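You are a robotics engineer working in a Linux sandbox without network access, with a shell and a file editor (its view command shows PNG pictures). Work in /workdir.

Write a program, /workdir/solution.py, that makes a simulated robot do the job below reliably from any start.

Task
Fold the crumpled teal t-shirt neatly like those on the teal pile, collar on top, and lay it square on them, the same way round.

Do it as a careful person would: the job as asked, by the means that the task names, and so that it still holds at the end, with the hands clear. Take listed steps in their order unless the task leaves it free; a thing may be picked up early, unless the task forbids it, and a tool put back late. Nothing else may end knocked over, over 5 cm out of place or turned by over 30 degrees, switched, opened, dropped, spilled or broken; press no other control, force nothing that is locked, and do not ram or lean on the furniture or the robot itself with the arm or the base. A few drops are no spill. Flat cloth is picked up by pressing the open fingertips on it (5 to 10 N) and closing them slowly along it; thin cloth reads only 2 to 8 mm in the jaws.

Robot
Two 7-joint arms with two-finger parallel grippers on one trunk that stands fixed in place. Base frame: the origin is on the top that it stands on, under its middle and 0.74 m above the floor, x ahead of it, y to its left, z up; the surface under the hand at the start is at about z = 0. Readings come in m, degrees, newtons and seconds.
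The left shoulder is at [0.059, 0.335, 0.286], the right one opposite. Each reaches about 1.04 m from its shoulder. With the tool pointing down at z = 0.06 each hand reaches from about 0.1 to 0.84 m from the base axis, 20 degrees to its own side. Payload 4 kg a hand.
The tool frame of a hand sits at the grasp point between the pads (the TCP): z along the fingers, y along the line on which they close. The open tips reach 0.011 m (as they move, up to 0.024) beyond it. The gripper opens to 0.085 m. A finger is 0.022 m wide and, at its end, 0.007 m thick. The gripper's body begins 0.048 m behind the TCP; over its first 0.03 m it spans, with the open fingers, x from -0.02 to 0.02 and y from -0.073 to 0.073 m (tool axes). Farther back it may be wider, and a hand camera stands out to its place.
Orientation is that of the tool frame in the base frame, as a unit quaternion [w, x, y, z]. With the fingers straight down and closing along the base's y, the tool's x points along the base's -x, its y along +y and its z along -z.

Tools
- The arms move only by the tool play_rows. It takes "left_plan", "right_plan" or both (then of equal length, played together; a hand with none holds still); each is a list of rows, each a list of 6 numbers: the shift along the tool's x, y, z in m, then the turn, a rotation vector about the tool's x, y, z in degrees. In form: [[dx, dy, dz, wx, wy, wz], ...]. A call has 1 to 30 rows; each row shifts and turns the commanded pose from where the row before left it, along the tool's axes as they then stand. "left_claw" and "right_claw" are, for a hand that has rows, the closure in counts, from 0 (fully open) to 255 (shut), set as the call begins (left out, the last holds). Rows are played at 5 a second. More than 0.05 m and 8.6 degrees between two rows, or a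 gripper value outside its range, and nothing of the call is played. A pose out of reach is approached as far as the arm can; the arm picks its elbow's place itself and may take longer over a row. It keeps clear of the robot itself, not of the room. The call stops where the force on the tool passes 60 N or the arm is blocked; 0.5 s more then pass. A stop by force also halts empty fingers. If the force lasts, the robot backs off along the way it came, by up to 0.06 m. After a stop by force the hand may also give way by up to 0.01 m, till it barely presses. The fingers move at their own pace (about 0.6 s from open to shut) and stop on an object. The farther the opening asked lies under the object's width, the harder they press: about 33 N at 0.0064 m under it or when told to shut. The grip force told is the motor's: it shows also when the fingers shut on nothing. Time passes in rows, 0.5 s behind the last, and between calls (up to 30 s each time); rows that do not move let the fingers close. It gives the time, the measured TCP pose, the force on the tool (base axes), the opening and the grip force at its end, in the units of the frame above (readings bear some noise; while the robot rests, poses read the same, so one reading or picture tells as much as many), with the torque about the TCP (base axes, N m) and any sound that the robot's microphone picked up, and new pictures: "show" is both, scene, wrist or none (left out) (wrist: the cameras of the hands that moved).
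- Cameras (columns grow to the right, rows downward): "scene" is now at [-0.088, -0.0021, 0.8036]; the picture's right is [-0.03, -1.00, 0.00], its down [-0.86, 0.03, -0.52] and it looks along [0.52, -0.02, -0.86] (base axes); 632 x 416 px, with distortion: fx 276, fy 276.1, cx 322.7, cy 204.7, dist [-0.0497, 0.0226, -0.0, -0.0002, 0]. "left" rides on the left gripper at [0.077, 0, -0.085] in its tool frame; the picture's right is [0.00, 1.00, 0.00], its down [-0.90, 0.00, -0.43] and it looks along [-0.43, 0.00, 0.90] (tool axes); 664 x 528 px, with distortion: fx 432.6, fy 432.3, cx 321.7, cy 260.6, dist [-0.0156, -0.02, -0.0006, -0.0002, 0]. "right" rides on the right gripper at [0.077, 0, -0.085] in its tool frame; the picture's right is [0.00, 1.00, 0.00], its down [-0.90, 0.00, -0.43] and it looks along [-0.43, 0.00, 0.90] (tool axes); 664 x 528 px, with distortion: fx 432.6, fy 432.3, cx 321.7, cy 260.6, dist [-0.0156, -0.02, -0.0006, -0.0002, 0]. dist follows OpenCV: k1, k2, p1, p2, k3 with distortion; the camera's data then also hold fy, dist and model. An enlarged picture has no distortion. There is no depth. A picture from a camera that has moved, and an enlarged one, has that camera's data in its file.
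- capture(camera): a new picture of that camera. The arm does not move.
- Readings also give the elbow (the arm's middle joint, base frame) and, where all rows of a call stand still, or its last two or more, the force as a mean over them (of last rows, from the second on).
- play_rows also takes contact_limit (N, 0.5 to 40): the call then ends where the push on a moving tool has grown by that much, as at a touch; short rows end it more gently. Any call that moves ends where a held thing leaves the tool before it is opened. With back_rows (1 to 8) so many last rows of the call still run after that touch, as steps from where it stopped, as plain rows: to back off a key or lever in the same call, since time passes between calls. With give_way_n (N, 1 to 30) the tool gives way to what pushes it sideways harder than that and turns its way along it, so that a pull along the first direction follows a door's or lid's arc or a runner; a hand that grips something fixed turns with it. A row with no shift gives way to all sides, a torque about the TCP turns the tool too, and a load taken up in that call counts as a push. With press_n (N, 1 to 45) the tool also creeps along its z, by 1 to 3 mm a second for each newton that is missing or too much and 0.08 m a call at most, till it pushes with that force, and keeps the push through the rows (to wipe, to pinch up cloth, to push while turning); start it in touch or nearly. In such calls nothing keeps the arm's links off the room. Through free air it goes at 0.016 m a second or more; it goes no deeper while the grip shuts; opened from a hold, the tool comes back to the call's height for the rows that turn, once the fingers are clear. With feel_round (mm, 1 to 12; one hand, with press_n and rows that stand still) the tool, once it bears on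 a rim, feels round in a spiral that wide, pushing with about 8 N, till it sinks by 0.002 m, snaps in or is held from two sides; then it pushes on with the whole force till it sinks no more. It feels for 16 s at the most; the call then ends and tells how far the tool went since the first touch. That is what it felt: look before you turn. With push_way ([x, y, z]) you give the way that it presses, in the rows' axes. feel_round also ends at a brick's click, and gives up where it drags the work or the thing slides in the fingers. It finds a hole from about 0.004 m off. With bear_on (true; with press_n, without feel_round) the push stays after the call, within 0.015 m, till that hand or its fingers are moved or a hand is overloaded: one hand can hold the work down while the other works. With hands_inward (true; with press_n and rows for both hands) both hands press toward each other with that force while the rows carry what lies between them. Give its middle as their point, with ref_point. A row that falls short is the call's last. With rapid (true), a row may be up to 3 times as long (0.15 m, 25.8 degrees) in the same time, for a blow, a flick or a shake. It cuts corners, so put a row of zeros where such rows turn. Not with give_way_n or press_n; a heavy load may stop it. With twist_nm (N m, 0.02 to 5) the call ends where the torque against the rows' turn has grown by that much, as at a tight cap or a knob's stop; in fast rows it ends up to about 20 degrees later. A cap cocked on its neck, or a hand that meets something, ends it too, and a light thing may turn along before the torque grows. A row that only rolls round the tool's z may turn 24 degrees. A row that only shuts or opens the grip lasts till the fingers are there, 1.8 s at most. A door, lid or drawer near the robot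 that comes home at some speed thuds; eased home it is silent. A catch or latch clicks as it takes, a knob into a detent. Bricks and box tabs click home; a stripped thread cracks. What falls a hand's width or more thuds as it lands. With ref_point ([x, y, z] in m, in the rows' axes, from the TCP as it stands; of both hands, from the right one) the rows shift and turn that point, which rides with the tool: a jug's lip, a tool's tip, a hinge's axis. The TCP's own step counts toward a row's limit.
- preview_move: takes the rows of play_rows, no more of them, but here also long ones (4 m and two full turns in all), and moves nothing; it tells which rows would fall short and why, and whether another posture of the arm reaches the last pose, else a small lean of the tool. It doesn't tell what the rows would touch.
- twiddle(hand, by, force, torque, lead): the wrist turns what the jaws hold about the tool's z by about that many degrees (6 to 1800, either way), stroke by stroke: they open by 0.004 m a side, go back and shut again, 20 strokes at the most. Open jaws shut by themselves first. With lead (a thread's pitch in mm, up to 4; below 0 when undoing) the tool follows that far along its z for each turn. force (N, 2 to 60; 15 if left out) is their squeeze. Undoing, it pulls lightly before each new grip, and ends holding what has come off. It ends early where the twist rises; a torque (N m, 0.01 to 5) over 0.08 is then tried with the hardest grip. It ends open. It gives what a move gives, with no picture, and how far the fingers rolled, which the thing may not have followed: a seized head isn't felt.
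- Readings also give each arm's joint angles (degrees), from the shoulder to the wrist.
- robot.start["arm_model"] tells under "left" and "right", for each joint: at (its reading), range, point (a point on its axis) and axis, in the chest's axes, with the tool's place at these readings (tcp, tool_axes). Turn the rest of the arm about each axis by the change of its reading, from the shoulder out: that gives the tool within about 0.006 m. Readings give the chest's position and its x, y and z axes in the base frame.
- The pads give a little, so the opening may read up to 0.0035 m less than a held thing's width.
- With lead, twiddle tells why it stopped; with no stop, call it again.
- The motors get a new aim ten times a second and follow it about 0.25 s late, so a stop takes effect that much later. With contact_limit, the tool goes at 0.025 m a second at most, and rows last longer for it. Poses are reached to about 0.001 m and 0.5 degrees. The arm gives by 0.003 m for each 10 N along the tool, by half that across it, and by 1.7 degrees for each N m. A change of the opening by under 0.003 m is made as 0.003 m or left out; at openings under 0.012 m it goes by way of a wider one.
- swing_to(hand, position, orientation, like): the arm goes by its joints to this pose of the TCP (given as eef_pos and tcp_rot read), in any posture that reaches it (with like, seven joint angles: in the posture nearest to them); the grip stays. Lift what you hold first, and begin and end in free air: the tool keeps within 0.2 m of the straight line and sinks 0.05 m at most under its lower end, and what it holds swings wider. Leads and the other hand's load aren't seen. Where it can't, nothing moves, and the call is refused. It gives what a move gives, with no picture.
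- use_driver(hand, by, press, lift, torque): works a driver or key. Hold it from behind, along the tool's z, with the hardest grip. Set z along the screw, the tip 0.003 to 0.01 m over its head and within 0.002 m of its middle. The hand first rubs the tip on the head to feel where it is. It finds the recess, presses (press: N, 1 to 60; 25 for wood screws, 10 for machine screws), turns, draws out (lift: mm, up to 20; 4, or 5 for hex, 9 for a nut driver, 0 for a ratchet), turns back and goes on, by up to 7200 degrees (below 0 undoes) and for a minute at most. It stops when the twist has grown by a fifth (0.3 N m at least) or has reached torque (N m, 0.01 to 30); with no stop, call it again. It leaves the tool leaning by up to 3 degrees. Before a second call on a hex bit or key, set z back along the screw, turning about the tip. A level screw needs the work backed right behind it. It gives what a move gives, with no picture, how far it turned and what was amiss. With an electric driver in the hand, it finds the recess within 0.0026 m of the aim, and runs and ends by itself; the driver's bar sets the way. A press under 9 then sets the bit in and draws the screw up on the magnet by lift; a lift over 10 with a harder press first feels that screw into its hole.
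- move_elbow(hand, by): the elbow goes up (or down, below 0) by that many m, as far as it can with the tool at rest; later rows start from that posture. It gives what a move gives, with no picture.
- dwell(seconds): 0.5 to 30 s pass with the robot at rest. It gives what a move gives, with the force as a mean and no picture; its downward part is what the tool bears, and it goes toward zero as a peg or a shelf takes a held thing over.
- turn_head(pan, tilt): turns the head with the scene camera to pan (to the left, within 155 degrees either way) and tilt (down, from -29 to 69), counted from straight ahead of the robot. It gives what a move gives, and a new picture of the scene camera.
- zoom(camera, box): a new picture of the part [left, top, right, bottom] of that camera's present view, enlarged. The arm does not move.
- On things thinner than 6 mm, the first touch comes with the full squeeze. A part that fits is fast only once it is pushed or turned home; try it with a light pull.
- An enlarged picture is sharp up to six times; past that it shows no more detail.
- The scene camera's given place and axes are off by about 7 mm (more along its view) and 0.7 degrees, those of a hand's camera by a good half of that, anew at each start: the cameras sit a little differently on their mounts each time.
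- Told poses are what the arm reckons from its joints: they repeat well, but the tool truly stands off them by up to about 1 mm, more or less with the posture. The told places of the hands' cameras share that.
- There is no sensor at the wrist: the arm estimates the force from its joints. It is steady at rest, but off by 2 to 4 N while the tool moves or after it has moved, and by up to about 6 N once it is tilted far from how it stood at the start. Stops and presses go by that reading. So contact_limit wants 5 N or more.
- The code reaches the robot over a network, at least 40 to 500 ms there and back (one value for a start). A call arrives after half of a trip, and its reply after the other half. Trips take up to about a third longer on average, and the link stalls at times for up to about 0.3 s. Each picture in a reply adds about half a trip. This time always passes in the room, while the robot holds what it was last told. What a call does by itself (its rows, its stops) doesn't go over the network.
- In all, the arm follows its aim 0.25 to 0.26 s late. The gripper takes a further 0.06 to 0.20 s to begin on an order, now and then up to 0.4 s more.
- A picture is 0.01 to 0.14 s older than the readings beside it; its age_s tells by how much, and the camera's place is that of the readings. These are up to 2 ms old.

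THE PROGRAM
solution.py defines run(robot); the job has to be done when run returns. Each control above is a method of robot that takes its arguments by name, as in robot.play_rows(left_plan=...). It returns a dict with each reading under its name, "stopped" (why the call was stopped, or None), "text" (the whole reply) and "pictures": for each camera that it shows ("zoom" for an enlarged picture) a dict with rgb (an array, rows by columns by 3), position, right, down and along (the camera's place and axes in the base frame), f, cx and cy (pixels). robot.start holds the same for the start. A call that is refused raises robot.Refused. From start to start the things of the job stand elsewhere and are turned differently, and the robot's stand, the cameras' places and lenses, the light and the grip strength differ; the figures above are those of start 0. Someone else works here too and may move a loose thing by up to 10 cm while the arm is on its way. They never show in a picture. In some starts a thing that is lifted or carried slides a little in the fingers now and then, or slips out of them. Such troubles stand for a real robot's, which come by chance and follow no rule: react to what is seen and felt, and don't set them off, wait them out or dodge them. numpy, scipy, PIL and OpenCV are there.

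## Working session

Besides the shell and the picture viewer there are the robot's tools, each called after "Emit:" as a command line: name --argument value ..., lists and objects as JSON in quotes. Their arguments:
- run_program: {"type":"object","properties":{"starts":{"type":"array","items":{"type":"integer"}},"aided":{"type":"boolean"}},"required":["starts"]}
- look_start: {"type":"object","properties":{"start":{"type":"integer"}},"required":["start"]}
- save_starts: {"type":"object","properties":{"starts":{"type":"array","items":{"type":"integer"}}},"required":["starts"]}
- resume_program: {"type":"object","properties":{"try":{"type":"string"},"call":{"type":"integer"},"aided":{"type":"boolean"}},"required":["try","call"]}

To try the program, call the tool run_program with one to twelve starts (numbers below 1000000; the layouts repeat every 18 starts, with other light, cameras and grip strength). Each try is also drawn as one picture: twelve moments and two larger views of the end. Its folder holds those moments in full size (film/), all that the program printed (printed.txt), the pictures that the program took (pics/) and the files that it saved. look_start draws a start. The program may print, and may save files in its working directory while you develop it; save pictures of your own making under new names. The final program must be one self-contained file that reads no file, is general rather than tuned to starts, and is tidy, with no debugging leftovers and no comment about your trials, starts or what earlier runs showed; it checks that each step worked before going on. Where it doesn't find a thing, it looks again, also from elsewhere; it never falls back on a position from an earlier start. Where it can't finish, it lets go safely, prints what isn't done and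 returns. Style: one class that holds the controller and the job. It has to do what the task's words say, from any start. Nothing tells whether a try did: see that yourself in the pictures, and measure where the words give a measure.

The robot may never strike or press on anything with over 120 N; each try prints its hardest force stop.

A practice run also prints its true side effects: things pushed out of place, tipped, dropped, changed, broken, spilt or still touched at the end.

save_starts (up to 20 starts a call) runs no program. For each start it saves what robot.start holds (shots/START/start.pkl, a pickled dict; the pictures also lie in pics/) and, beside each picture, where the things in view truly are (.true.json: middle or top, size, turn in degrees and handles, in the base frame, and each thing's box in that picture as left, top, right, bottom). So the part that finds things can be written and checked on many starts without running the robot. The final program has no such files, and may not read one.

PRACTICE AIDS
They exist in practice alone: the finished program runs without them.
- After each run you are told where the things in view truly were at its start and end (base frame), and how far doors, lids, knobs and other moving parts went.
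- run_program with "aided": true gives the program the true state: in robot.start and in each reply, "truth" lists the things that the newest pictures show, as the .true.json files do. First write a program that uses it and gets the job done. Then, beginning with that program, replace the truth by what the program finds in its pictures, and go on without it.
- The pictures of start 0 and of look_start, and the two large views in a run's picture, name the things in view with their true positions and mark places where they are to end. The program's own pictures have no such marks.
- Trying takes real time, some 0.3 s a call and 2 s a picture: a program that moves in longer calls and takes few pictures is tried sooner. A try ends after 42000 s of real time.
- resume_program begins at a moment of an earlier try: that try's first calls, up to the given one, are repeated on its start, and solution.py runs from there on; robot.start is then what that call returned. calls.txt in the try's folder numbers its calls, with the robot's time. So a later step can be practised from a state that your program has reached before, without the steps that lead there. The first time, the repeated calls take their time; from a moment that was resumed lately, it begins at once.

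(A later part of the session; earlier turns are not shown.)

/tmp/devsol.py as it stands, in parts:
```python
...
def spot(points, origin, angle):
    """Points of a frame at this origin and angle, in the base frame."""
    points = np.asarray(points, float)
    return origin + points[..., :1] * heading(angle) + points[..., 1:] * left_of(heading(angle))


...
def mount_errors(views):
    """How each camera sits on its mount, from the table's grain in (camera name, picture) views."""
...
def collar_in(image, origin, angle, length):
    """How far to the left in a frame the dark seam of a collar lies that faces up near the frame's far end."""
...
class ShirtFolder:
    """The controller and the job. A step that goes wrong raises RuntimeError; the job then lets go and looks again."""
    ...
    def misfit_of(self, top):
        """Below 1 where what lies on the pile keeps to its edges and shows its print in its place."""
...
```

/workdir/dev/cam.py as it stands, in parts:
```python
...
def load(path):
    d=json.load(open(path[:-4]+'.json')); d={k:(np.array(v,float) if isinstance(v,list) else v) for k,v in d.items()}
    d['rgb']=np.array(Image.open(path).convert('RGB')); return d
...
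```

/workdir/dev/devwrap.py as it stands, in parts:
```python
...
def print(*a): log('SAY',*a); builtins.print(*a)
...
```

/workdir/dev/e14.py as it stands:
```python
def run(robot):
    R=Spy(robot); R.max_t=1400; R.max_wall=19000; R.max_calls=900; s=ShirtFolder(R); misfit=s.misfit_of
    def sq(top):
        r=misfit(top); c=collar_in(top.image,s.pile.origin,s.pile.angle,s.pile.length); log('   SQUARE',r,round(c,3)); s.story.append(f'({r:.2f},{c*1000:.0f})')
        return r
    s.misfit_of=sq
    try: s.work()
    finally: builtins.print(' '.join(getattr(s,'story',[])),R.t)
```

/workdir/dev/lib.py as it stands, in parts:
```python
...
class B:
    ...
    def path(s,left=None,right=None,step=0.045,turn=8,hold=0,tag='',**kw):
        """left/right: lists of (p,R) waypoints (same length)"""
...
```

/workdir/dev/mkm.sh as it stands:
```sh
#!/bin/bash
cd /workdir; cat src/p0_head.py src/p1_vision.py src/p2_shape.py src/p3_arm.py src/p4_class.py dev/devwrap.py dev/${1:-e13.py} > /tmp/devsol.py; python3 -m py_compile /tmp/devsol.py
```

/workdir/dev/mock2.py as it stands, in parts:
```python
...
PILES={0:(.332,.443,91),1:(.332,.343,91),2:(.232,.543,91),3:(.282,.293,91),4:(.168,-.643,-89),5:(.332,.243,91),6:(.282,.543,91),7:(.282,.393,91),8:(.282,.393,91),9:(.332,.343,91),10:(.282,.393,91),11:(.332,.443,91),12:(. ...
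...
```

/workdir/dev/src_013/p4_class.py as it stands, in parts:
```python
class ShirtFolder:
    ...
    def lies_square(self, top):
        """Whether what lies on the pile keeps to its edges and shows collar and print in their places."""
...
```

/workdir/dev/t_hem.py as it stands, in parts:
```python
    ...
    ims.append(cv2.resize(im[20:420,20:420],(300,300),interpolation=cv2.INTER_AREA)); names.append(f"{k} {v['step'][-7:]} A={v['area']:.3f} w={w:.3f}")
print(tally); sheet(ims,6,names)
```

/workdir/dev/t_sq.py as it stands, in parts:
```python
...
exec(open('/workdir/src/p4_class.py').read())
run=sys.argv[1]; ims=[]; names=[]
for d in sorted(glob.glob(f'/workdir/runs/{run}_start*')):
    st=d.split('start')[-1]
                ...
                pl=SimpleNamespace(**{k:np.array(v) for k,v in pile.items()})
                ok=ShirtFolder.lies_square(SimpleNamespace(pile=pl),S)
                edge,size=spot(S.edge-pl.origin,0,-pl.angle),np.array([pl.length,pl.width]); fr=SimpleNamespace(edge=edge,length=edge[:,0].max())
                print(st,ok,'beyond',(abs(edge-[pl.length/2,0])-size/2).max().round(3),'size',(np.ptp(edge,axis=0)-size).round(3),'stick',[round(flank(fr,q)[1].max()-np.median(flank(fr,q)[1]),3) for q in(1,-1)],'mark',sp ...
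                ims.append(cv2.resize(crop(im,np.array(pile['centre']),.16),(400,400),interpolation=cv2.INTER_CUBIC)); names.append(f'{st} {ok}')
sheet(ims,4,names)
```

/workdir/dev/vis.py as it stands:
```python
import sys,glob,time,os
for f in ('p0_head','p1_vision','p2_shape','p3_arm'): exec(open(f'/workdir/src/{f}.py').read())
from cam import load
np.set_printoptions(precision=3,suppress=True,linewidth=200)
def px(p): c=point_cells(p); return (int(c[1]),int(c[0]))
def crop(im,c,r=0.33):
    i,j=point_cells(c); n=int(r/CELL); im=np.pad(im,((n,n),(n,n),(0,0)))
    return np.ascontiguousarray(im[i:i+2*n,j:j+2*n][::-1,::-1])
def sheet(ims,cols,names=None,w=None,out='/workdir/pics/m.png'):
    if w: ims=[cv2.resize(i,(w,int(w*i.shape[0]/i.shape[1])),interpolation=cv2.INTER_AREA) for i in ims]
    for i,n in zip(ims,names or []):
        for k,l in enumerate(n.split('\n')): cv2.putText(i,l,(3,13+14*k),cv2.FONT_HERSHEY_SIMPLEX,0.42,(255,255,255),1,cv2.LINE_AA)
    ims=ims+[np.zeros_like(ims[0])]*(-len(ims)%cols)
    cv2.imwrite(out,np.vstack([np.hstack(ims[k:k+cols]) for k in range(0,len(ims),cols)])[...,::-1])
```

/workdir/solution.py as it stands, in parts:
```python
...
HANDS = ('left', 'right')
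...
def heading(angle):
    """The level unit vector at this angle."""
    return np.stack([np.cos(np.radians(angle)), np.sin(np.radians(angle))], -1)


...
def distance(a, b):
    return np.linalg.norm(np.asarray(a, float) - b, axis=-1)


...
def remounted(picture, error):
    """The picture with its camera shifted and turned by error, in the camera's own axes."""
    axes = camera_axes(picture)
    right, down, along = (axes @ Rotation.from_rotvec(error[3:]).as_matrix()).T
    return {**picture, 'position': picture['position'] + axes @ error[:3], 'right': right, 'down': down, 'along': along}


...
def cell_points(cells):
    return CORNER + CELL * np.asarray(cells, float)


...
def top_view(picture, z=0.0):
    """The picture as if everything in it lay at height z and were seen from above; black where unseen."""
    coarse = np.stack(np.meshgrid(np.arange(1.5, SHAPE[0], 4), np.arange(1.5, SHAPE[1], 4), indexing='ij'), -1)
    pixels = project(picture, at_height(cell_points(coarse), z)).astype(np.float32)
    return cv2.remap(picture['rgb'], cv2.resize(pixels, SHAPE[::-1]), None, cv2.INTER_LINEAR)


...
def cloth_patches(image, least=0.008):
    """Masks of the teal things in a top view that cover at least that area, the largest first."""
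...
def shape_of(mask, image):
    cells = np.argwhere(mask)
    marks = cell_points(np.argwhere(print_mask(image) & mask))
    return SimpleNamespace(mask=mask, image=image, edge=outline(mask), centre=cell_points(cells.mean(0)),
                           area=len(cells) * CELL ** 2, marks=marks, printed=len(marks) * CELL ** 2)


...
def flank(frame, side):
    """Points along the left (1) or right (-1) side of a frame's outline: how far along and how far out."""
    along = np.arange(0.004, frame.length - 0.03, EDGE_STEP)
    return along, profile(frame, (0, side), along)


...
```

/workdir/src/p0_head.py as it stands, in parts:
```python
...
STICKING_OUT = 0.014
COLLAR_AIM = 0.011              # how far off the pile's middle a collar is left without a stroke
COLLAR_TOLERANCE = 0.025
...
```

```bash
cd /workdir/dev; python3 - <<'EOF'
s=open('t_sq.py').read()
s=s.replace("ok=ShirtFolder.lies_square(SimpleNamespace(pile=pl),S)","ok=round(ShirtFolder.misfit_of(SimpleNamespace(pile=pl),S),2); col=collar_in(im,pl.origin,pl.angle,pl.length); ok=f'{ok} {col*1000:.0f}'; im=im.copy(); cv2.line(im,px(spot([.14,col],pl.origin,pl.angle)),px(spot([.25,col],pl.origin,pl.angle)),(255,255,0),1); cv2.polylines(im,[np.array([px(q) for q in spot([[0,pl.width/2],[pl.length,pl.width/2],[pl.length,-pl.width/2],[0,-pl.width/2]],pl.origin,pl.angle)])],True,(255,0,255),1)")
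s=s.replace("run=sys.argv[1]; ims","ims").replace("sorted(glob.glob(f'/workdir/runs/{run}_start*'))","[d for run in sys.argv[1:] for d in sorted(glob.glob(f'/workdir/runs/{run}_start*')) if os.path.exists(d+'/mounts.pkl')]").replace("(400,400)","(320,320)").replace("sheet(ims,4,names)","sheet(ims,6,names)")
open('t_sq.py','w').write(s)
EOF
python3 t_sq.py 011 012 013 | cut -c1-60
cat > t_cal3.py <<'EOF'
import pickle
from vis import *
for d in sorted(glob.glob('/workdir/runs/013_start*'))[:12:2]:
    fs=sorted(glob.glob(d+'/pics/*.png')); fs=[f for f in fs if '/000_' not in f]
    w=[(f[:-4].split('_')[-1],load(f)) for f in fs if 'left' in f or 'right' in f][:6]; z=[('scene',load(f)) for f in fs if 'zoom' in f][:2]
    e,n=mount_errors((w+z)[::-1]); M=pickle.load(open(d+'/mounts.pkl','rb')); print(d[-3:],n,[round(abs(e[k]-M[k]).max()*1000,1) for k in M])
EOF
python3 t_cal3.py
```

```text
490 1.0 10 beyond 0.022 size [0.022 0.01 ] stick [np.float64
490 1.18 7 beyond 0.026 size [0.027 0.009] stick [np.float64
493 2.18 -24 beyond 0.037 size [0.026 0.061] stick [np.float
493 2.12 -26 beyond 0.037 size [0.026 0.059] stick [np.float
522 1.55 25 beyond 0.029 size [0.009 0.043] stick [np.float6
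522 1.55 24 beyond 0.029 size [0.013 0.043] stick [np.float6
524 2.33 -35 beyond 0.039 size [0.019 0.065] stick [np.float
524 2.32 -36 beyond 0.038 size [0.02  0.065] stick [np.float
545 1.15 16 beyond 0.02 size [0.018 0.032] stick [np.float64
549 0.61 -6 beyond 0.012 size [0.007 0.017] stick [np.float6
564 1.22 -12 beyond 0.02 size [0.003 0.034] stick [np.float6
564 1.21 -11 beyond 0.019 size [0.005 0.034] stick [np.float
568 0.64 -11 beyond 0.01 size [0.008 0.018] stick [np.float6
579 1.61 -0 beyond 0.035 size [0.009 0.041] stick [np.float6
596 0.92 -11 beyond 0.02 size [0.008 0.025] stick [np.float6
598 1.19 34 beyond 0.026 size [0.033 0.014] stick [np.float6
600 0.66 -2 beyond 0.014 size [0.018 0.01 ] stick [np.float6
601 0.58 -5 beyond 0.011 size [0.016 0.003] stick [np.float6
603 0.8 -33 beyond 0.011 size [0.008 0.006] stick [np.float6
612 0.71 -17 beyond 0.016 size [0.01  0.017] stick [np.float
615 0.68 13 beyond 0.006 size [0.006 0.002] stick [np.float6
617 0.48 3 beyond 0.01 size [0.014 0.009] stick [np.float64(
622 0.86 9 beyond 0.009 size [0.012 0.008] stick [np.float64
629 0.77 -18 beyond 0.016 size [0.011 0.007] stick [np.float
631 0.37 -14 beyond 0.006 size [0.01  0.001] stick [np.float
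632 0.75 -6 beyond 0.012 size [0.009 0.018] stick [np.float6
636 0.57 -0 beyond 0.013 size [0.013 0.001] stick [np.float6
637 0.56 -30 beyond 0.012 size [0.014 0.014] stick [np.float
637 0.74 -21 beyond 0.009 size [0.017 0.01 ] stick [np.float
641 0.82 -14 beyond 0.01 size [0.008 0.016] stick [np.float6
643 0.93 -32 beyond 0.014 size [0.007 0.017] stick [np.float
643 1.59 -44 beyond 0.035 size [0.022 0.045] stick [np.float
644 0.57 -2 beyond 0.005 size [0.008 0.002] stick [np.float6
645 0.76 19 beyond 0.011 size [0.014 0.018] stick [np.float6
647 1.26 -35 beyond 0.023 size [0.013 0.035] stick [np.float
648 0.33 4 beyond 0.005 size [0.009 0.003] stick [np.float64
648 0.61 -5 beyond 0.013 size [0.016 0.014] stick [np.float6
669 0.62 -5 beyond 0.014 size [0.013 0.001] stick [np.float6
631 459 [np.float64(0.0), np.float64(0.0), np.float64(0.0)]
634 684 [np.float64(0.0), np.float64(0.0), np.float64(0.0)]
637 406 [np.float64(0.0), np.float64(0.0), np.float64(0.0)]
643 310 [np.float64(0.1), np.float64(0.0), np.float64(0.2)]
645 346 [np.float64(0.0), np.float64(0.0), np.float64(0.0)]
648 506 [np.float64(0.0), np.float64(0.0), np.float64(0.0)]
```

View /workdir/pics/m.png

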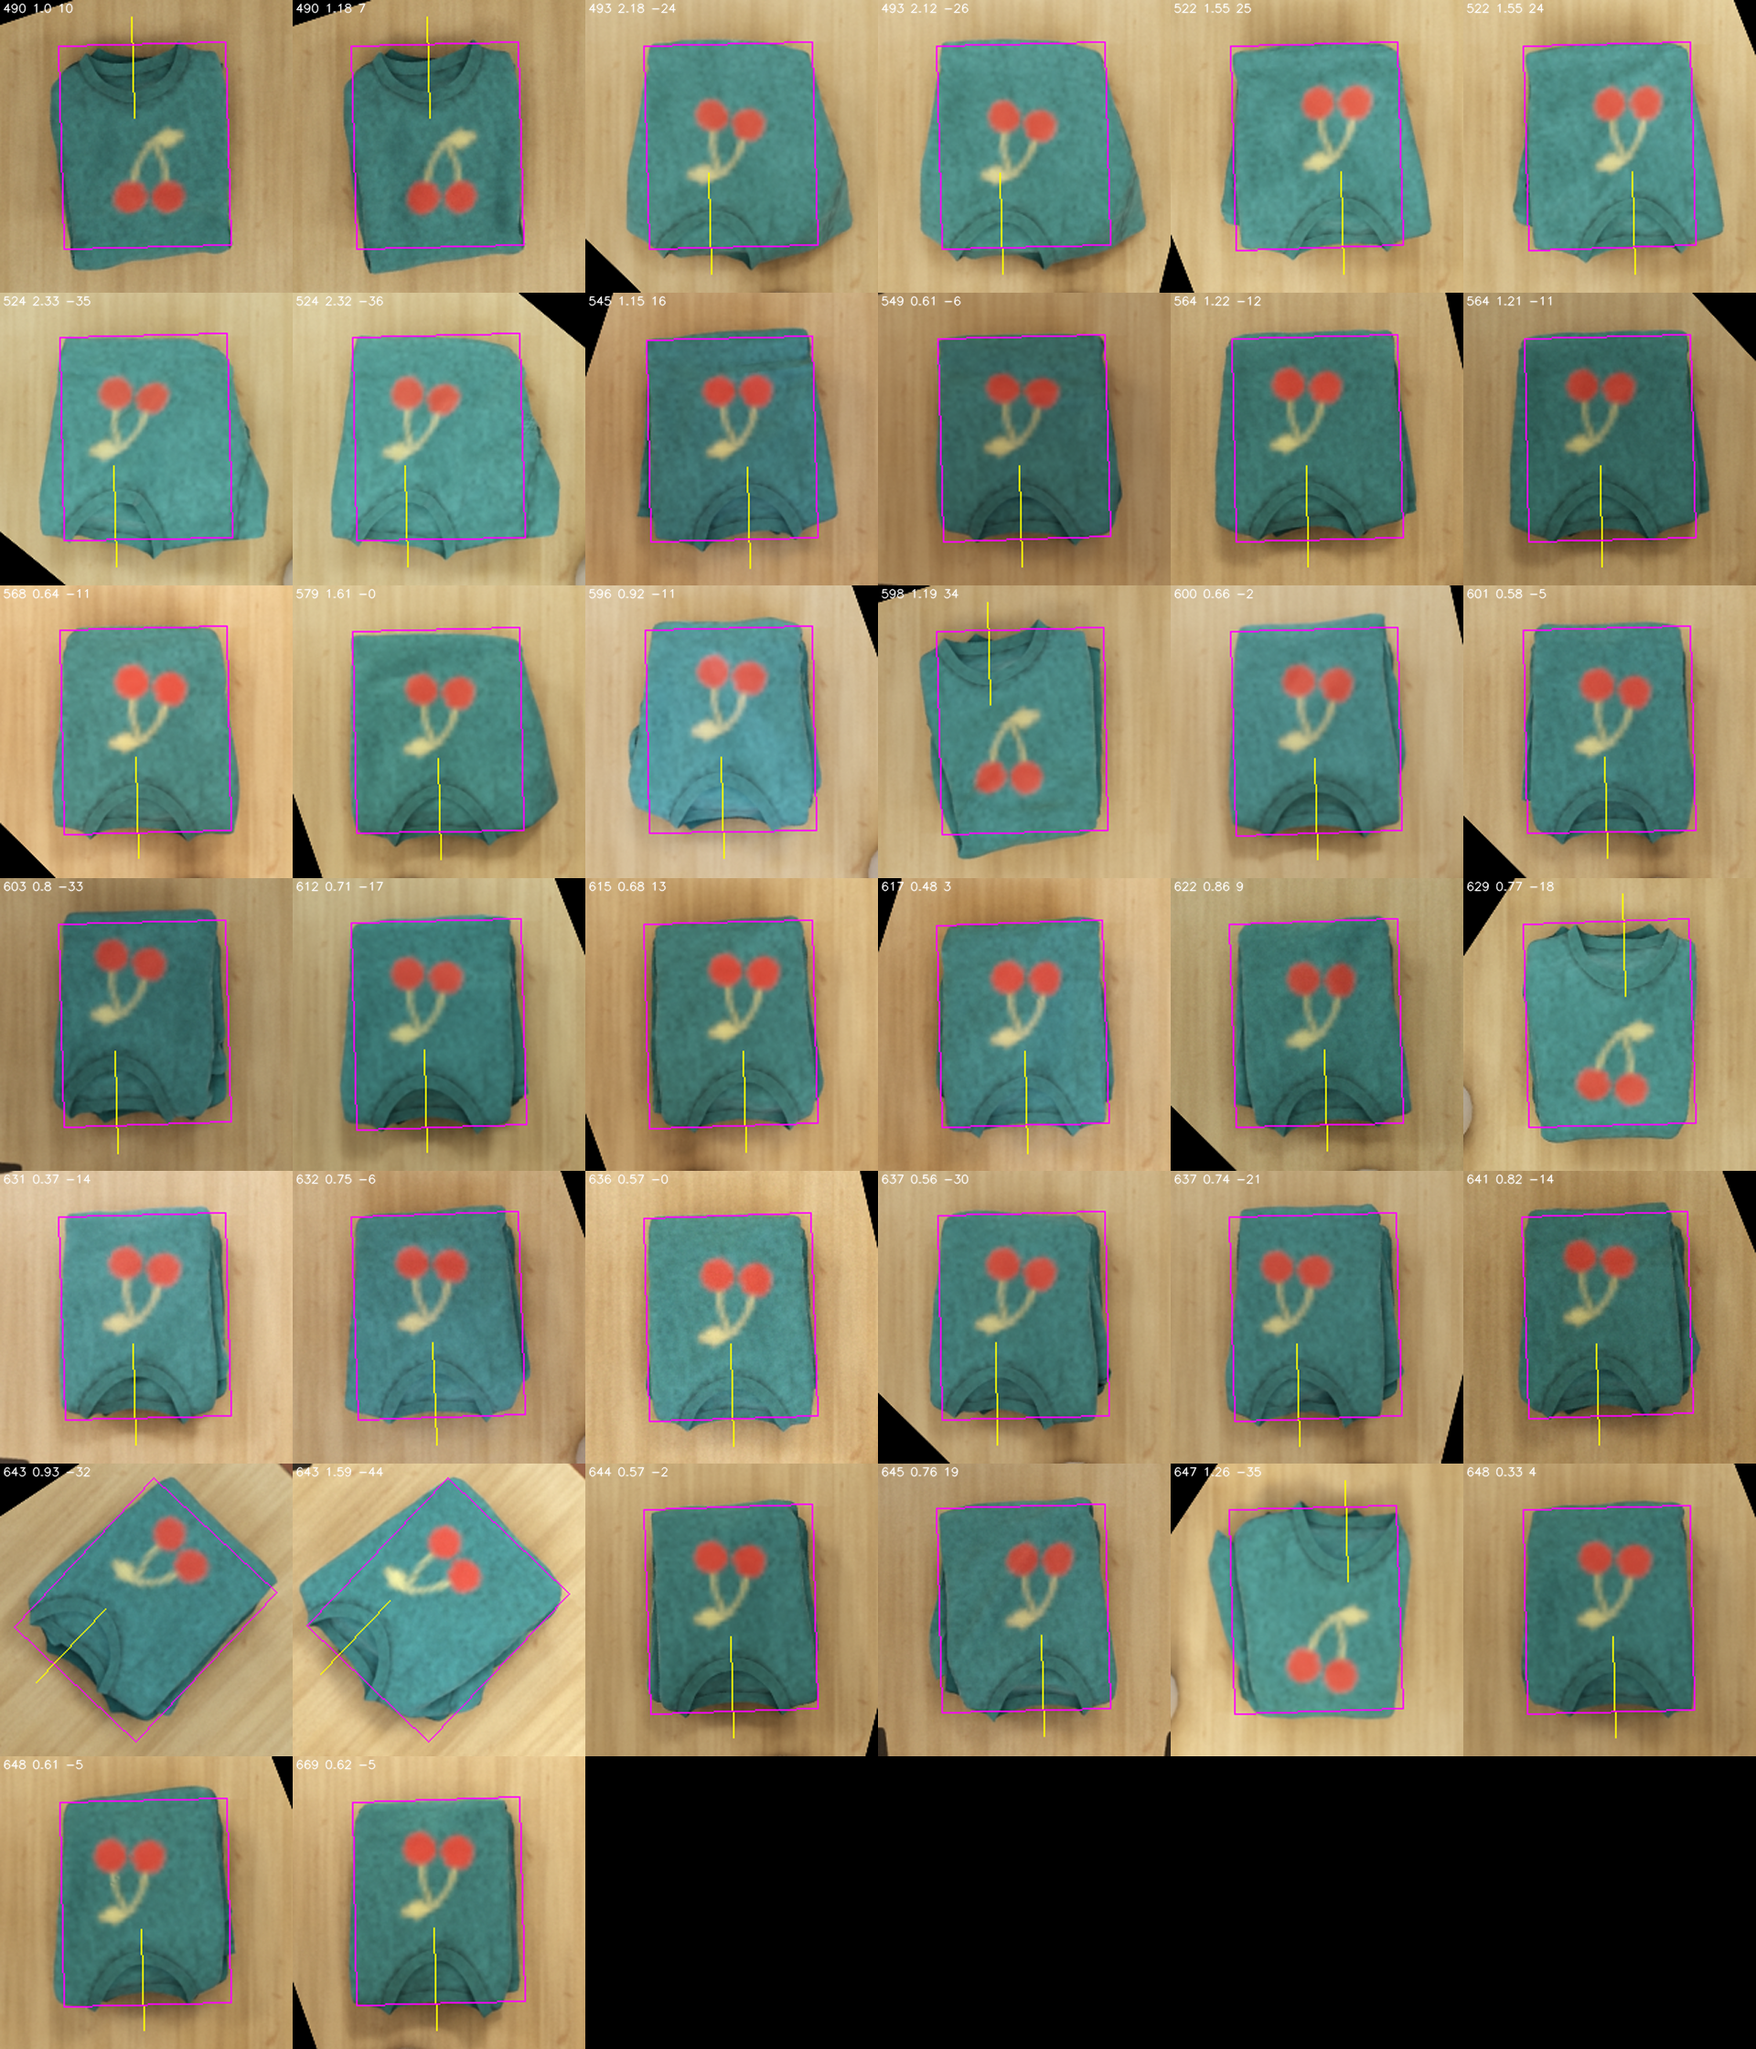

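```bash
cd /workdir/dev; sed -i 's/^COLLAR_AIM = 0.011 /COLLAR_AIM = 0.012 /' ../src/p0_head.py; ./mkm.sh e14.py; ./mall.sh 2 4 15; ./mk.sh; awk 'length>120' ../solution.py; python3 -m pyflakes ../solution.py 2>&1 | head; rm -rf src_017; cp -r ../src src_017; tail -5 ../solution.py
```

```text
== layout 4
   far swing left [ 0.056 -0.561  0.173]
   far swing right [ 0.03  -0.714  0.177]
survey out tip cuff hem side side hem pile pile (0.32,7) 231.0
  end done t=231 calls=87 cpu=201 wall=0.033 gap=0.009 swings=11  flat, [0.29, 0.2], -75)  put, [0.007, 0.002], -5, 'cloth', 0.15, ([15, 21, 6], [-94, -21, -43]), ([15, 0, 0], [-94, 15, 1]))
   notclear 64
== layout 15
survey out tip cuff hem side side hem pile pile (1.44,37) straighten pile (0.45,-6) 254.3
  end done t=254 calls=95 cpu=125 wall=0.124 gap=0.013 swings=12  flat, [0.21, -0.1], -60)  put, [-0.0, 0.0], 0, 'cloth', 0.096, ([33, -10, -7], [91, -15, 0]), ([-147, -10, -7], [-89, -15, 0])) ('stroke', 'right', -0.031, [0.283, 0.16, 0.057, 1.153, -0.0, -0.0
   notclear 244
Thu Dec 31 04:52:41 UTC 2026
python3.13: No module named pyflakes
        print('Not done: the shirt was not seen to lie folded on the pile.')


def run(robot):
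    ShirtFolder(robot).work()
```

Emit:
run_program --starts '[670,671,672,673,674,675,676,677,678,679,680,681]'

```text
start 670: the program ran to its end; ended at 422 s after 153 calls; force stops 0; side effects: none; picture: runs/018_start670/film.png
truly, at the start (base frame, m): teal t-shirt middle [0.225, -0.24, 0.026], its own corners (two of the hem, then the upper outer ends) [[0.241, -0.25, 0.001], [0.219, -0.187, 0.001], [0.204, -0.148, 0.005], [0.276, -0.325, 0.001]], the middle of its top edge [0.246, -0.127, 0.001], 24% lying open; folded teal t-shirt middle [0.168, -0.643, 0.031], turned -89.0 degrees; folded teal t-shirt middle [0.166, -0.64, 0.01], turned -91.0 degrees
truly, at the end (base frame, m): teal t-shirt middle [0.155, -0.642, 0.056], its own corners (two of the hem, then the upper outer ends) [[0.236, -0.598, 0.048], [0.247, -0.696, 0.05], [0.173, -0.681, 0.059], [0.183, -0.595, 0.051]], the middle of its top edge [0.272, -0.637, 0.043], 27% lying open
The shirt lies folded on the pile.

start 671: the program ran to its end; ended at 329 s after 127 calls; force stops 0; side effects: none; picture: runs/018_start671/film.png
truly, at the start (base frame, m): teal t-shirt middle [0.341, -0.166, 0.026], its own corners (two of the hem, then the upper outer ends) [[0.326, -0.154, 0.001], [0.342, -0.219, 0.001], [0.353, -0.26, 0.005], [0.298, -0.077, 0.001]], the middle of its top edge [0.309, -0.276, 0.001], 24% lying open; folded teal t-shirt middle [0.332, 0.243, 0.031], turned 91.0 degrees; folded teal t-shirt middle [0.334, 0.24, 0.01], turned 89.0 degrees
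truly, at the end (base frame, m): teal t-shirt middle [0.341, 0.244, 0.055], its own corners (two of the hem, then the upper outer ends) [[0.234, 0.21, 0.047], [0.235, 0.306, 0.054], [0.331, 0.295, 0.052], [0.328, 0.244, 0.046]], the middle of its top edge [0.234, 0.245, 0.044], 26% lying open; folded teal t-shirt middle [0.332, 0.243, 0.031], turned 91.0 degrees; folded teal t-shirt middle [0.334, 0.24, 0.01], turned 89.0 degrees
The shirt lies folded on the pile.

start 672: the program ran to its end; ended at 380 s after 135 calls; force stops 0; side effects: none; picture: runs/018_start672/film.png
truly, at the start (base frame, m): teal t-shirt middle [0.295, 0.105, 0.026], its own corners (two of the hem, then the upper outer ends) [[0.276, 0.109, 0.001], [0.318, 0.057, 0.001], [0.345, 0.024, 0.005], [0.219, 0.168, 0.001]], the middle of its top edge [0.311, -0.009, 0.001], 24% lying open; folded teal t-shirt middle [0.282, 0.543, 0.031], turned 91.0 degrees; folded teal t-shirt middle [0.284, 0.54, 0.01], turned 89.0 degrees
truly, at the end (base frame, m): teal t-shirt middle [0.284, 0.547, 0.055], its own corners (two of the hem, then the upper outer ends) [[0.21, 0.495, 0.046], [0.201, 0.632, 0.045], [0.235, 0.644, 0.034], [0.232, 0.506, 0.054]], the middle of its top edge [0.166, 0.538, 0.039], 29% lying open; folded teal t-shirt middle [0.282, 0.543, 0.031], turned 91.0 degrees; folded teal t-shirt middle [0.284, 0.54, 0.01], turned 89.0 degrees
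The shirt lies folded on the pile.

start 673: the program ran to its end; ended at 420 s after 182 calls; force stops 0; side effects: none; picture: runs/018_start673/film.png
truly, at the start (base frame, m): teal t-shirt middle [0.246, 0.003, 0.026], its own corners (two of the hem, then the upper outer ends) [[0.228, 0.009, 0.001], [0.264, -0.047, 0.001], [0.287, -0.083, 0.005], [0.177, 0.074, 0.001]], the middle of its top edge [0.251, -0.112, 0.001], 24% lying open; folded teal t-shirt middle [0.282, 0.393, 0.031], turned 91.0 degrees; folded teal t-shirt middle [0.284, 0.39, 0.01], turned 89.0 degrees
truly, at the end (base frame, m): teal t-shirt middle [0.29, 0.391, 0.055], its own corners (two of the hem, then the upper outer ends) [[0.198, 0.367, 0.06], [0.206, 0.443, 0.054], [0.275, 0.376, 0.072], [0.256, 0.38, 0.049]], the middle of its top edge [0.179, 0.387, 0.045], 27% lying open; folded teal t-shirt middle [0.282, 0.393, 0.031], turned 91.0 degrees; folded teal t-shirt middle [0.284, 0.39, 0.01], turned 89.0 degrees
The shirt lies folded on the pile.

start 674: the program ran to its end; ended at 400 s after 155 calls; force stops 0; side effects: none; picture: runs/018_start674/film.png
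truly, at the start (base frame, m): teal t-shirt middle [0.29, -0.053, 0.026], its own corners (two of the hem, then the upper outer ends) [[0.275, -0.041, 0.001], [0.288, -0.107, 0.001], [0.296, -0.148, 0.005], [0.252, 0.038, 0.001]], the middle of its top edge [0.251, -0.162, 0.001], 24% lying open; folded teal t-shirt middle [0.282, 0.393, 0.031], turned 91.0 degrees; folded teal t-shirt middle [0.284, 0.39, 0.01], turned 89.0 degrees
truly, at the end (base frame, m): teal t-shirt middle [0.296, 0.39, 0.057], its own corners (two of the hem, then the upper outer ends) [[0.205, 0.362, 0.054], [0.203, 0.403, 0.061], [0.26, 0.423, 0.054], [0.288, 0.39, 0.046]], the middle of its top edge [0.191, 0.379, 0.045], 25% lying open; folded teal t-shirt middle [0.282, 0.393, 0.031], turned 91.0 degrees; folded teal t-shirt middle [0.284, 0.39, 0.01], turned 89.0 degrees
The shirt lies folded on the pile.

start 675: the program ran to its end; ended at 345 s after 135 calls; force stops 0; side effects: none; picture: runs/018_start675/film.png
truly, at the start (base frame, m): teal t-shirt middle [0.305, -0.02, 0.026], its own corners (two of the hem, then the upper outer ends) [[0.287, -0.017, 0.001], [0.333, -0.066, 0.001], [0.362, -0.096, 0.005], [0.225, 0.037, 0.001]], the middle of its top edge [0.332, -0.132, 0.001], 24% lying open; folded teal t-shirt middle [0.332, 0.343, 0.031], turned 91.0 degrees; folded teal t-shirt middle [0.334, 0.34, 0.01], turned 89.0 degrees
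truly, at the end (base frame, m): teal t-shirt middle [0.342, 0.344, 0.055], its own corners (two of the hem, then the upper outer ends) [[0.253, 0.289, 0.047], [0.242, 0.403, 0.049], [0.307, 0.385, 0.052], [0.323, 0.344, 0.046]], the middle of its top edge [0.23, 0.347, 0.043], 28% lying open; folded teal t-shirt middle [0.332, 0.343, 0.031], turned 91.0 degrees; folded teal t-shirt middle [0.334, 0.34, 0.01], turned 89.0 degrees
The shirt lies folded on the pile.

start 676: the program ran to its end; ended at 825 s after 304 calls; force stops 0; side effects: none; picture: runs/018_start676/film.png
truly, at the start (base frame, m): teal t-shirt middle [0.236, 0.018, 0.026], its own corners (two of the hem, then the upper outer ends) [[0.218, 0.025, 0.001], [0.253, -0.033, 0.001], [0.275, -0.068, 0.005], [0.168, 0.09, 0.001]], the middle of its top edge [0.238, -0.097, 0.001], 24% lying open; folded teal t-shirt middle [0.282, 0.393, 0.031], turned 91.0 degrees; folded teal t-shirt middle [0.284, 0.39, 0.01], turned 89.0 degrees
truly, at the end (base frame, m): teal t-shirt middle [0.294, 0.394, 0.055], its own corners (two of the hem, then the upper outer ends) [[0.214, 0.33, 0.053], [0.227, 0.46, 0.052], [0.258, 0.41, 0.063], [0.273, 0.397, 0.053]], the middle of its top edge [0.172, 0.384, 0.043], 30% lying open; folded teal t-shirt middle [0.282, 0.393, 0.031], turned 91.0 degrees; folded teal t-shirt middle [0.284, 0.39, 0.01], turned 89.0 degrees
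The shirt lies folded on the pile.

start 677: the program ran to its end; ended at 316 s after 125 calls; force stops 0; side effects: none; picture: runs/018_start677/film.png
truly, at the start (base frame, m): teal t-shirt middle [0.383, 0.029, 0.026], its own corners (two of the hem, then the upper outer ends) [[0.365, 0.033, 0.001], [0.408, -0.019, 0.001], [0.435, -0.051, 0.005], [0.306, 0.09, 0.001]], the middle of its top edge [0.403, -0.085, 0.001], 24% lying open; folded teal t-shirt middle [0.332, 0.443, 0.031], turned 91.0 degrees; folded teal t-shirt middle [0.334, 0.44, 0.01], turned 89.0 degrees
truly, at the end (base frame, m): teal t-shirt middle [0.349, 0.443, 0.057], its own corners (two of the hem, then the upper outer ends) [[0.259, 0.411, 0.046], [0.257, 0.48, 0.05], [0.345, 0.484, 0.06], [0.308, 0.467, 0.048]], the middle of its top edge [0.237, 0.442, 0.045], 26% lying open; folded teal t-shirt middle [0.332, 0.443, 0.031], turned 91.0 degrees; folded teal t-shirt middle [0.334, 0.44, 0.01], turned 89.0 degrees
The shirt lies folded on the pile.

start 678: the program ran to its end; ended at 526 s after 214 calls; force stops 0; side effects: none; picture: runs/018_start678/film.png
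truly, at the start (base frame, m): teal t-shirt middle [0.22, 0.022, 0.026], its own corners (two of the hem, then the upper outer ends) [[0.204, 0.032, 0.001], [0.226, -0.031, 0.001], [0.241, -0.07, 0.005], [0.169, 0.107, 0.001]], the middle of its top edge [0.199, -0.091, 0.001], 23% lying open; folded teal t-shirt middle [0.282, 0.443, 0.031], turned 91.0 degrees; folded teal t-shirt middle [0.284, 0.44, 0.01], turned 89.0 degrees
truly, at the end (base frame, m): teal t-shirt middle [0.278, 0.439, 0.055], its own corners (two of the hem, then the upper outer ends) [[0.187, 0.368, 0.048], [0.177, 0.471, 0.047], [0.225, 0.47, 0.06], [0.242, 0.394, 0.049]], the middle of its top edge [0.165, 0.446, 0.041], 27% lying open; folded teal t-shirt middle [0.282, 0.443, 0.031], turned 91.0 degrees; folded teal t-shirt middle [0.284, 0.44, 0.01], turned 89.0 degrees
The shirt lies folded on the pile.

start 679: the program ran to its end; ended at 1343 s after 542 calls; force stops 0; side effects: none; picture: runs/018_start679/film.png
truly, at the start (base frame, m): teal t-shirt middle [0.182, 0.077, 0.026], its own corners (two of the hem, then the upper outer ends) [[0.176, 0.095, 0.001], [0.153, 0.032, 0.001], [0.139, -0.008, 0.005], [0.196, 0.174, 0.001]], the middle of its top edge [0.094, 0.003, 0.001], 24% lying open; folded teal t-shirt middle [0.548, 0.361, 0.031], turned 46.0 degrees; folded teal t-shirt middle [0.547, 0.358, 0.01], turned 44.0 degrees
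truly, at the end (base frame, m): teal t-shirt middle [0.559, 0.35, 0.056], its own corners (two of the hem, then the upper outer ends) [[0.475, 0.398, 0.045], [0.562, 0.484, 0.043], [0.56, 0.425, 0.047], [0.578, 0.285, 0.05]], the middle of its top edge [0.468, 0.433, 0.043], 27% lying open; folded teal t-shirt middle [0.548, 0.361, 0.031], turned 46.0 degrees; folded teal t-shirt middle [0.547, 0.358, 0.01], turned 44.0 degrees
Starting this step again: a hand has no cloth
Starting this step again: a hand has no cloth
Starting this step again: stopped in row 19 (left hand): the held thing left the tool; the commanded pose is now the measured one
The shirt lies folded on the pile.

start 680: the program ran to its end; ended at 365 s after 152 calls; force stops 0; side effects: none; picture: runs/018_start680/film.png
truly, at the start (base frame, m): teal t-shirt middle [0.296, -0.034, 0.026], its own corners (two of the hem, then the upper outer ends) [[0.278, -0.028, 0.001], [0.315, -0.084, 0.001], [0.338, -0.119, 0.005], [0.227, 0.036, 0.001]], the middle of its top edge [0.302, -0.149, 0.001], 24% lying open; folded teal t-shirt middle [0.282, 0.393, 0.031], turned 91.0 degrees; folded teal t-shirt middle [0.284, 0.39, 0.01], turned 89.0 degrees
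truly, at the end (base frame, m): teal t-shirt middle [0.291, 0.395, 0.055], its own corners (two of the hem, then the upper outer ends) [[0.2, 0.363, 0.051], [0.195, 0.456, 0.049], [0.258, 0.433, 0.049], [0.268, 0.374, 0.051]], the middle of its top edge [0.178, 0.395, 0.043], 26% lying open; folded teal t-shirt middle [0.282, 0.393, 0.031], turned 91.0 degrees; folded teal t-shirt middle [0.284, 0.39, 0.01], turned 89.0 degrees
The shirt lies folded on the pile.

start 681: the program ran to its end; ended at 484 s after 192 calls; force stops 0; side effects: none; picture: runs/018_start681/film.png
truly, at the start (base frame, m): teal t-shirt middle [0.306, -0.278, 0.026], its own corners (two of the hem, then the upper outer ends) [[0.287, -0.277, 0.001], [0.338, -0.321, 0.001], [0.37, -0.348, 0.005], [0.22, -0.23, 0.001]], the middle of its top edge [0.344, -0.387, 0.001], 24% lying open; folded teal t-shirt middle [0.332, 0.143, 0.031], turned 91.0 degrees; folded teal t-shirt middle [0.334, 0.14, 0.01], turned 89.0 degrees
truly, at the end (base frame, m): teal t-shirt middle [0.341, 0.146, 0.054], its own corners (two of the hem, then the upper outer ends) [[0.25, 0.078, 0.048], [0.239, 0.21, 0.046], [0.287, 0.178, 0.053], [0.316, 0.116, 0.049]], the middle of its top edge [0.227, 0.144, 0.043], 28% lying open; folded teal t-shirt middle [0.332, 0.143, 0.031], turned 91.0 degrees; folded teal t-shirt middle [0.334, 0.14, 0.01], turned 89.0 degrees
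The shirt lies folded on the pile.
```

```bash
cd /workdir/dev; cmp ../solution.py ../runs/018_start670/solution.py && echo same
cat > t_end.py <<'EOF'
import pickle,json
from vis import *
from mock2 import PILES
exec(open('/workdir/src/p4_class.py').read())
ims=[];names=[]
for d in sorted(glob.glob(f'/workdir/runs/{sys.argv[1]}_start*')):
    st=int(d.split('start')[-1]); fs=[f for f in sorted(glob.glob(d+'/pics/*.png'),key=lambda f:int(f.split('/')[-1].split('_')[0])) if '/000_' not in f]
    side=lambda f:f[:-4].split('_')[-1]
    W=[f for f in fs if side(f) in HANDS]
    M,n=mount_errors(([(side(f),load(f)) for f in W[:6]]+[('scene',load(f)) for f in fs if side(f)=='zoom'][:2])[::-1])
    im=top_view(remounted(load(W[-1]),M[side(W[-1])]),0.05)
    x,y,yaw=PILES[st%18]; c=np.array([x,y]); a=yaw+90; L,B=.229,.189; o=c-L/2*heading(a)
    S=shape_of(min(cloth_patches(im),key=lambda q:distance(cell_points(np.argwhere(q).mean(0)),c)),im)
    e=spot(S.edge-o,0,-a); fr=SimpleNamespace(edge=e,length=e[:,0].max())
    edges=np.array([-e[:,0].min(),e[:,0].max()-L,e[:,1].max()-B/2,-e[:,1].min()-B/2])
    stick=[flank(fr,q)[1].max()-np.median(flank(fr,q)[1]) for q in(1,-1)]
    print(st,W[-1].split('/')[-1],'beyond fold/collar/l/r',(edges*1000).round(),'size',((np.ptp(e,axis=0)-[L,B])*1000).round(),'stick',np.round(np.array(stick)*1000),'collar',round(collar_in(im,o,a,L)*1000))
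    im=im.copy(); cv2.polylines(im,[np.array([px(q) for q in spot([[0,B/2],[L,B/2],[L,-B/2],[0,-B/2]],o,a)])],True,(255,0,255),1)
    ims.append(cv2.resize(crop(im,c,.165),(460,460),interpolation=cv2.INTER_CUBIC)); names.append(str(st))
sheet(ims,4,names)
EOF
python3 t_end.py 018; ls ../runs/018_start670/film; cat ../runs/018_start679/printed.txt
```

```text
same
670 182_right.png beyond fold/collar/l/r [ 7. -0.  4. -3.] size [7. 1.] stick [7. 4.] collar 0
671 152_left.png beyond fold/collar/l/r [ 2. -4. -4.  1.] size [-2. -3.] stick [3. 9.] collar -2
672 164_left.png beyond fold/collar/l/r [ 1. 11.  7.  9.] size [11. 15.] stick [11.  7.] collar 1
673 212_left.png beyond fold/collar/l/r [ 4. -2. -1. -8.] size [ 2. -9.] stick [5. 1.] collar 6
674 182_left.png beyond fold/collar/l/r [ 9. -6. -3. -8.] size [  3. -11.] stick [7. 1.] collar 10
675 161_left.png beyond fold/collar/l/r [ 4. -0.  4.  0.] size [4. 4.] stick [9. 4.] collar -8
676 345_left.png beyond fold/collar/l/r [ 7.  7. -2.  9.] size [14.  7.] stick [ 1. 13.] collar 4
677 148_left.png beyond fold/collar/l/r [ 11.  -8.   2. -10.] size [ 4. -8.] stick [10.  1.] collar 1
678 249_left.png beyond fold/collar/l/r [-8.  7.  7. -8.] size [-1. -1.] stick [9. 4.] collar -3
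679 595_left.png beyond fold/collar/l/r [ 6.  0. -1.  4.] size [6. 3.] stick [ 8. 11.] collar 10
680 179_left.png beyond fold/collar/l/r [ 4.  1. -7.  4.] size [ 5. -3.] stick [ 2. 13.] collar -8
681 223_right.png beyond fold/collar/l/r [ 9. -0.  2.  9.] size [ 8. 12.] stick [10. 12.] collar -3
00_0s.png
01_18s.png
02_29s.png
03_34s.png
04_89s.png
05_125s.png
06_149s.png
07_193s.png
08_240s.png
09_301s.png
10_354s.png
11_422s.png
Starting this step again: a hand has no cloth
Starting this step again: a hand has no cloth
Starting this step again: stopped in row 19 (left hand): the held thing left the tool; the commanded pose is now the measured one
The shirt lies folded on the pile.
```

View /workdir/pics/m.png

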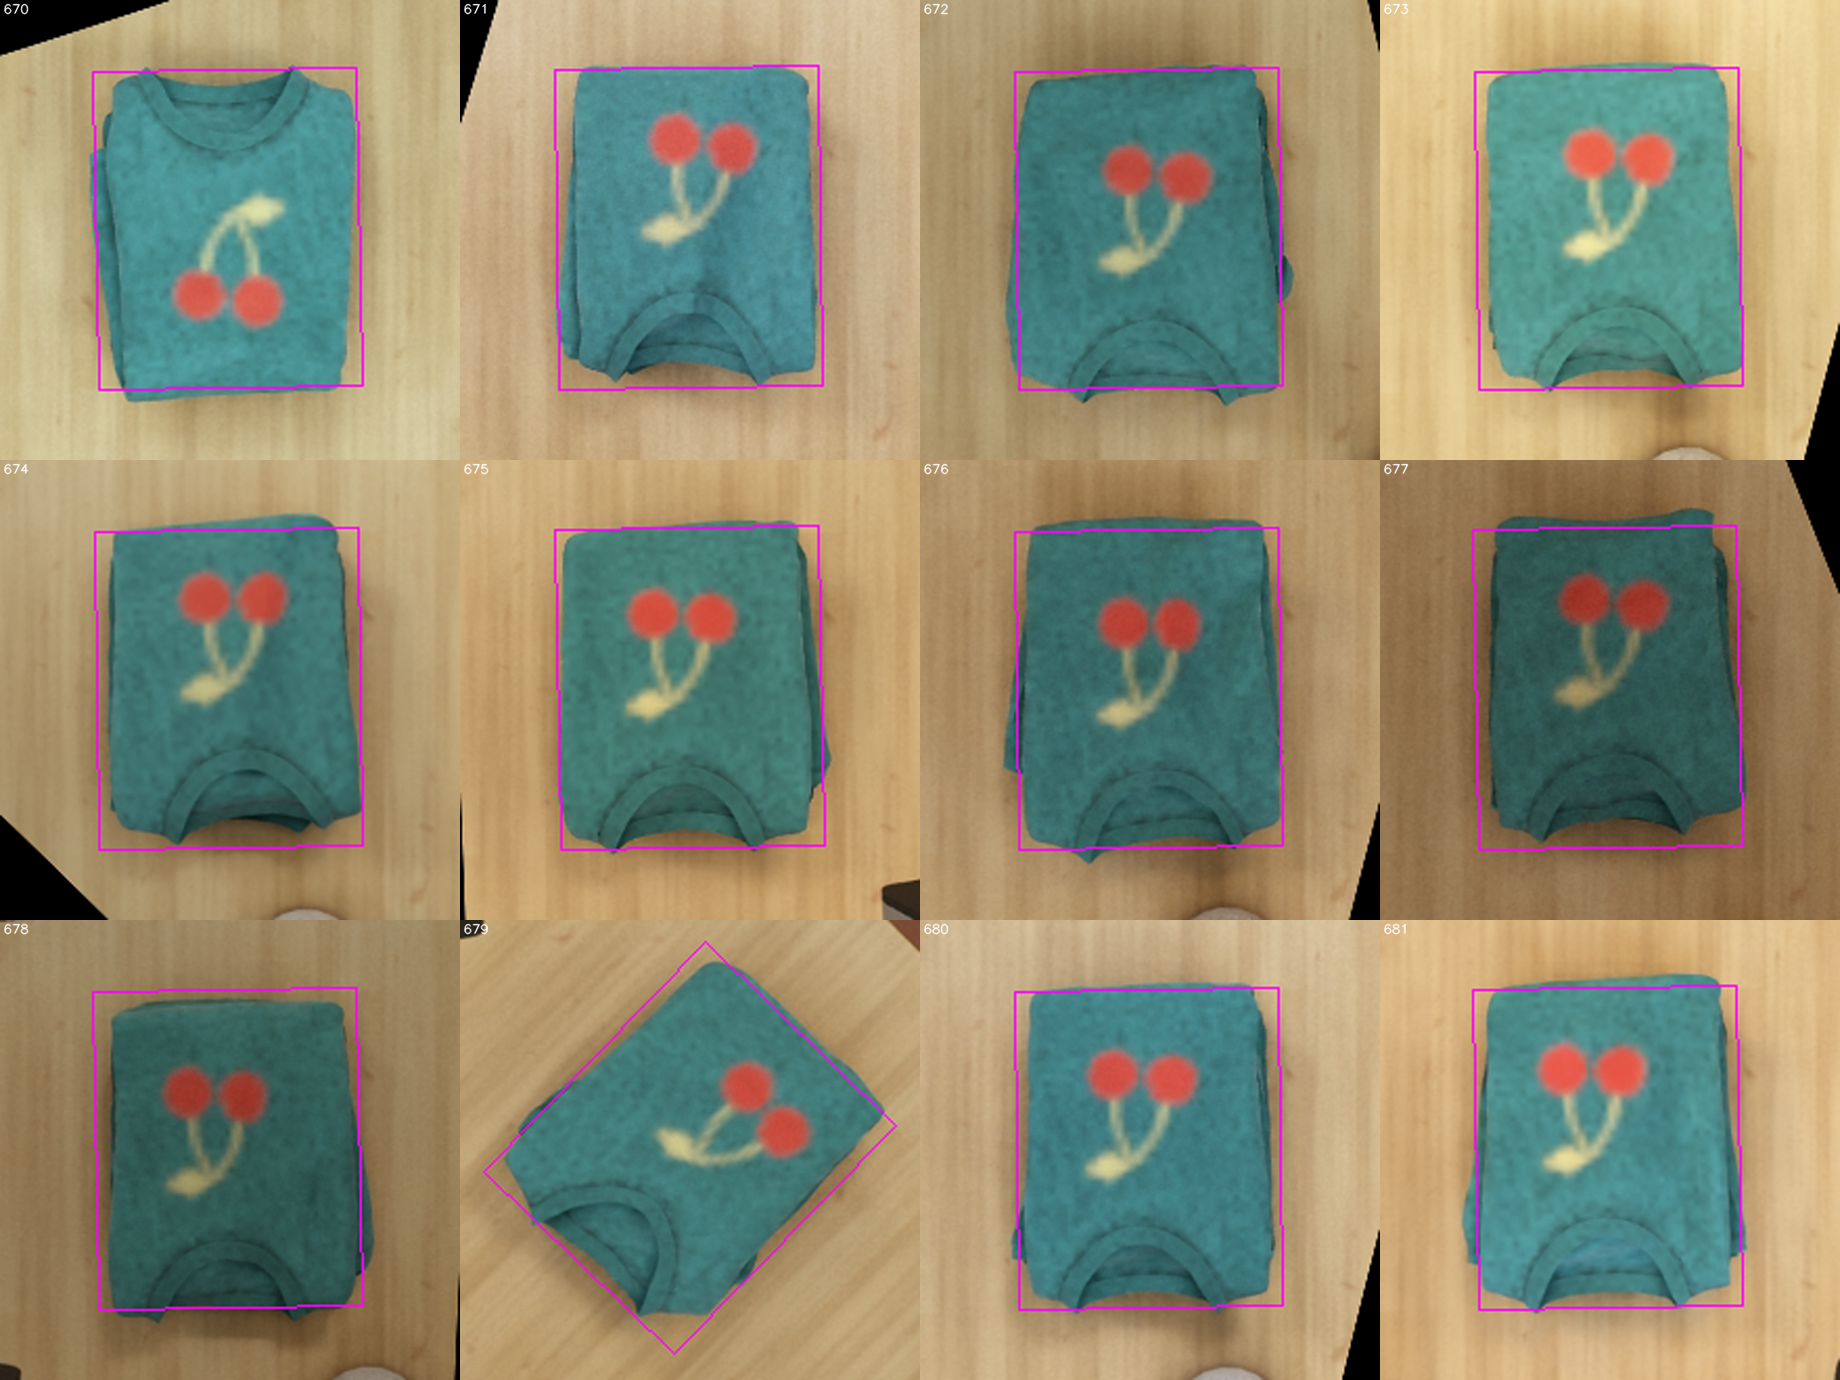

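```bash
cd /workdir; cmp solution.py dev/src_017/solution.py 2>&1 | head -2; ls -d runs/018_*; for d in runs/018_*; do echo "== $d"; cat $d/printed.txt | head -40; grep -c . $d/calls.txt; grep -i -E "left the tool|stopp|thud" $d/calls.txt | head; done
```

```text
cmp: dev/src_017/solution.py: No such file or directory
runs/018_start670
runs/018_start671
runs/018_start672
runs/018_start673
runs/018_start674
runs/018_start675
runs/018_start676
runs/018_start677
runs/018_start678
runs/018_start679
runs/018_start680
runs/018_start681
== runs/018_start670
The shirt lies folded on the pile.
153
== runs/018_start671
The shirt lies folded on the pile.
127
== runs/018_start672
The shirt lies folded on the pile.
135
== runs/018_start673
The shirt lies folded on the pile.
182
== runs/018_start674
The shirt lies folded on the pile.
155
== runs/018_start675
The shirt lies folded on the pile.
135
== runs/018_start676
The shirt lies folded on the pile.
304
== runs/018_start677
The shirt lies folded on the pile.
125
== runs/018_start678
The shirt lies folded on the pile.
214
== runs/018_start679
Starting this step again: a hand has no cloth
Starting this step again: a hand has no cloth
Starting this step again: stopped in row 19 (left hand): the held thing left the tool; the commanded pose is now the measured one
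The shirt lies folded on the pile.
542
== runs/018_start680
The shirt lies folded on the pile.
152
== runs/018_start681
The shirt lies folded on the pile.
192
```

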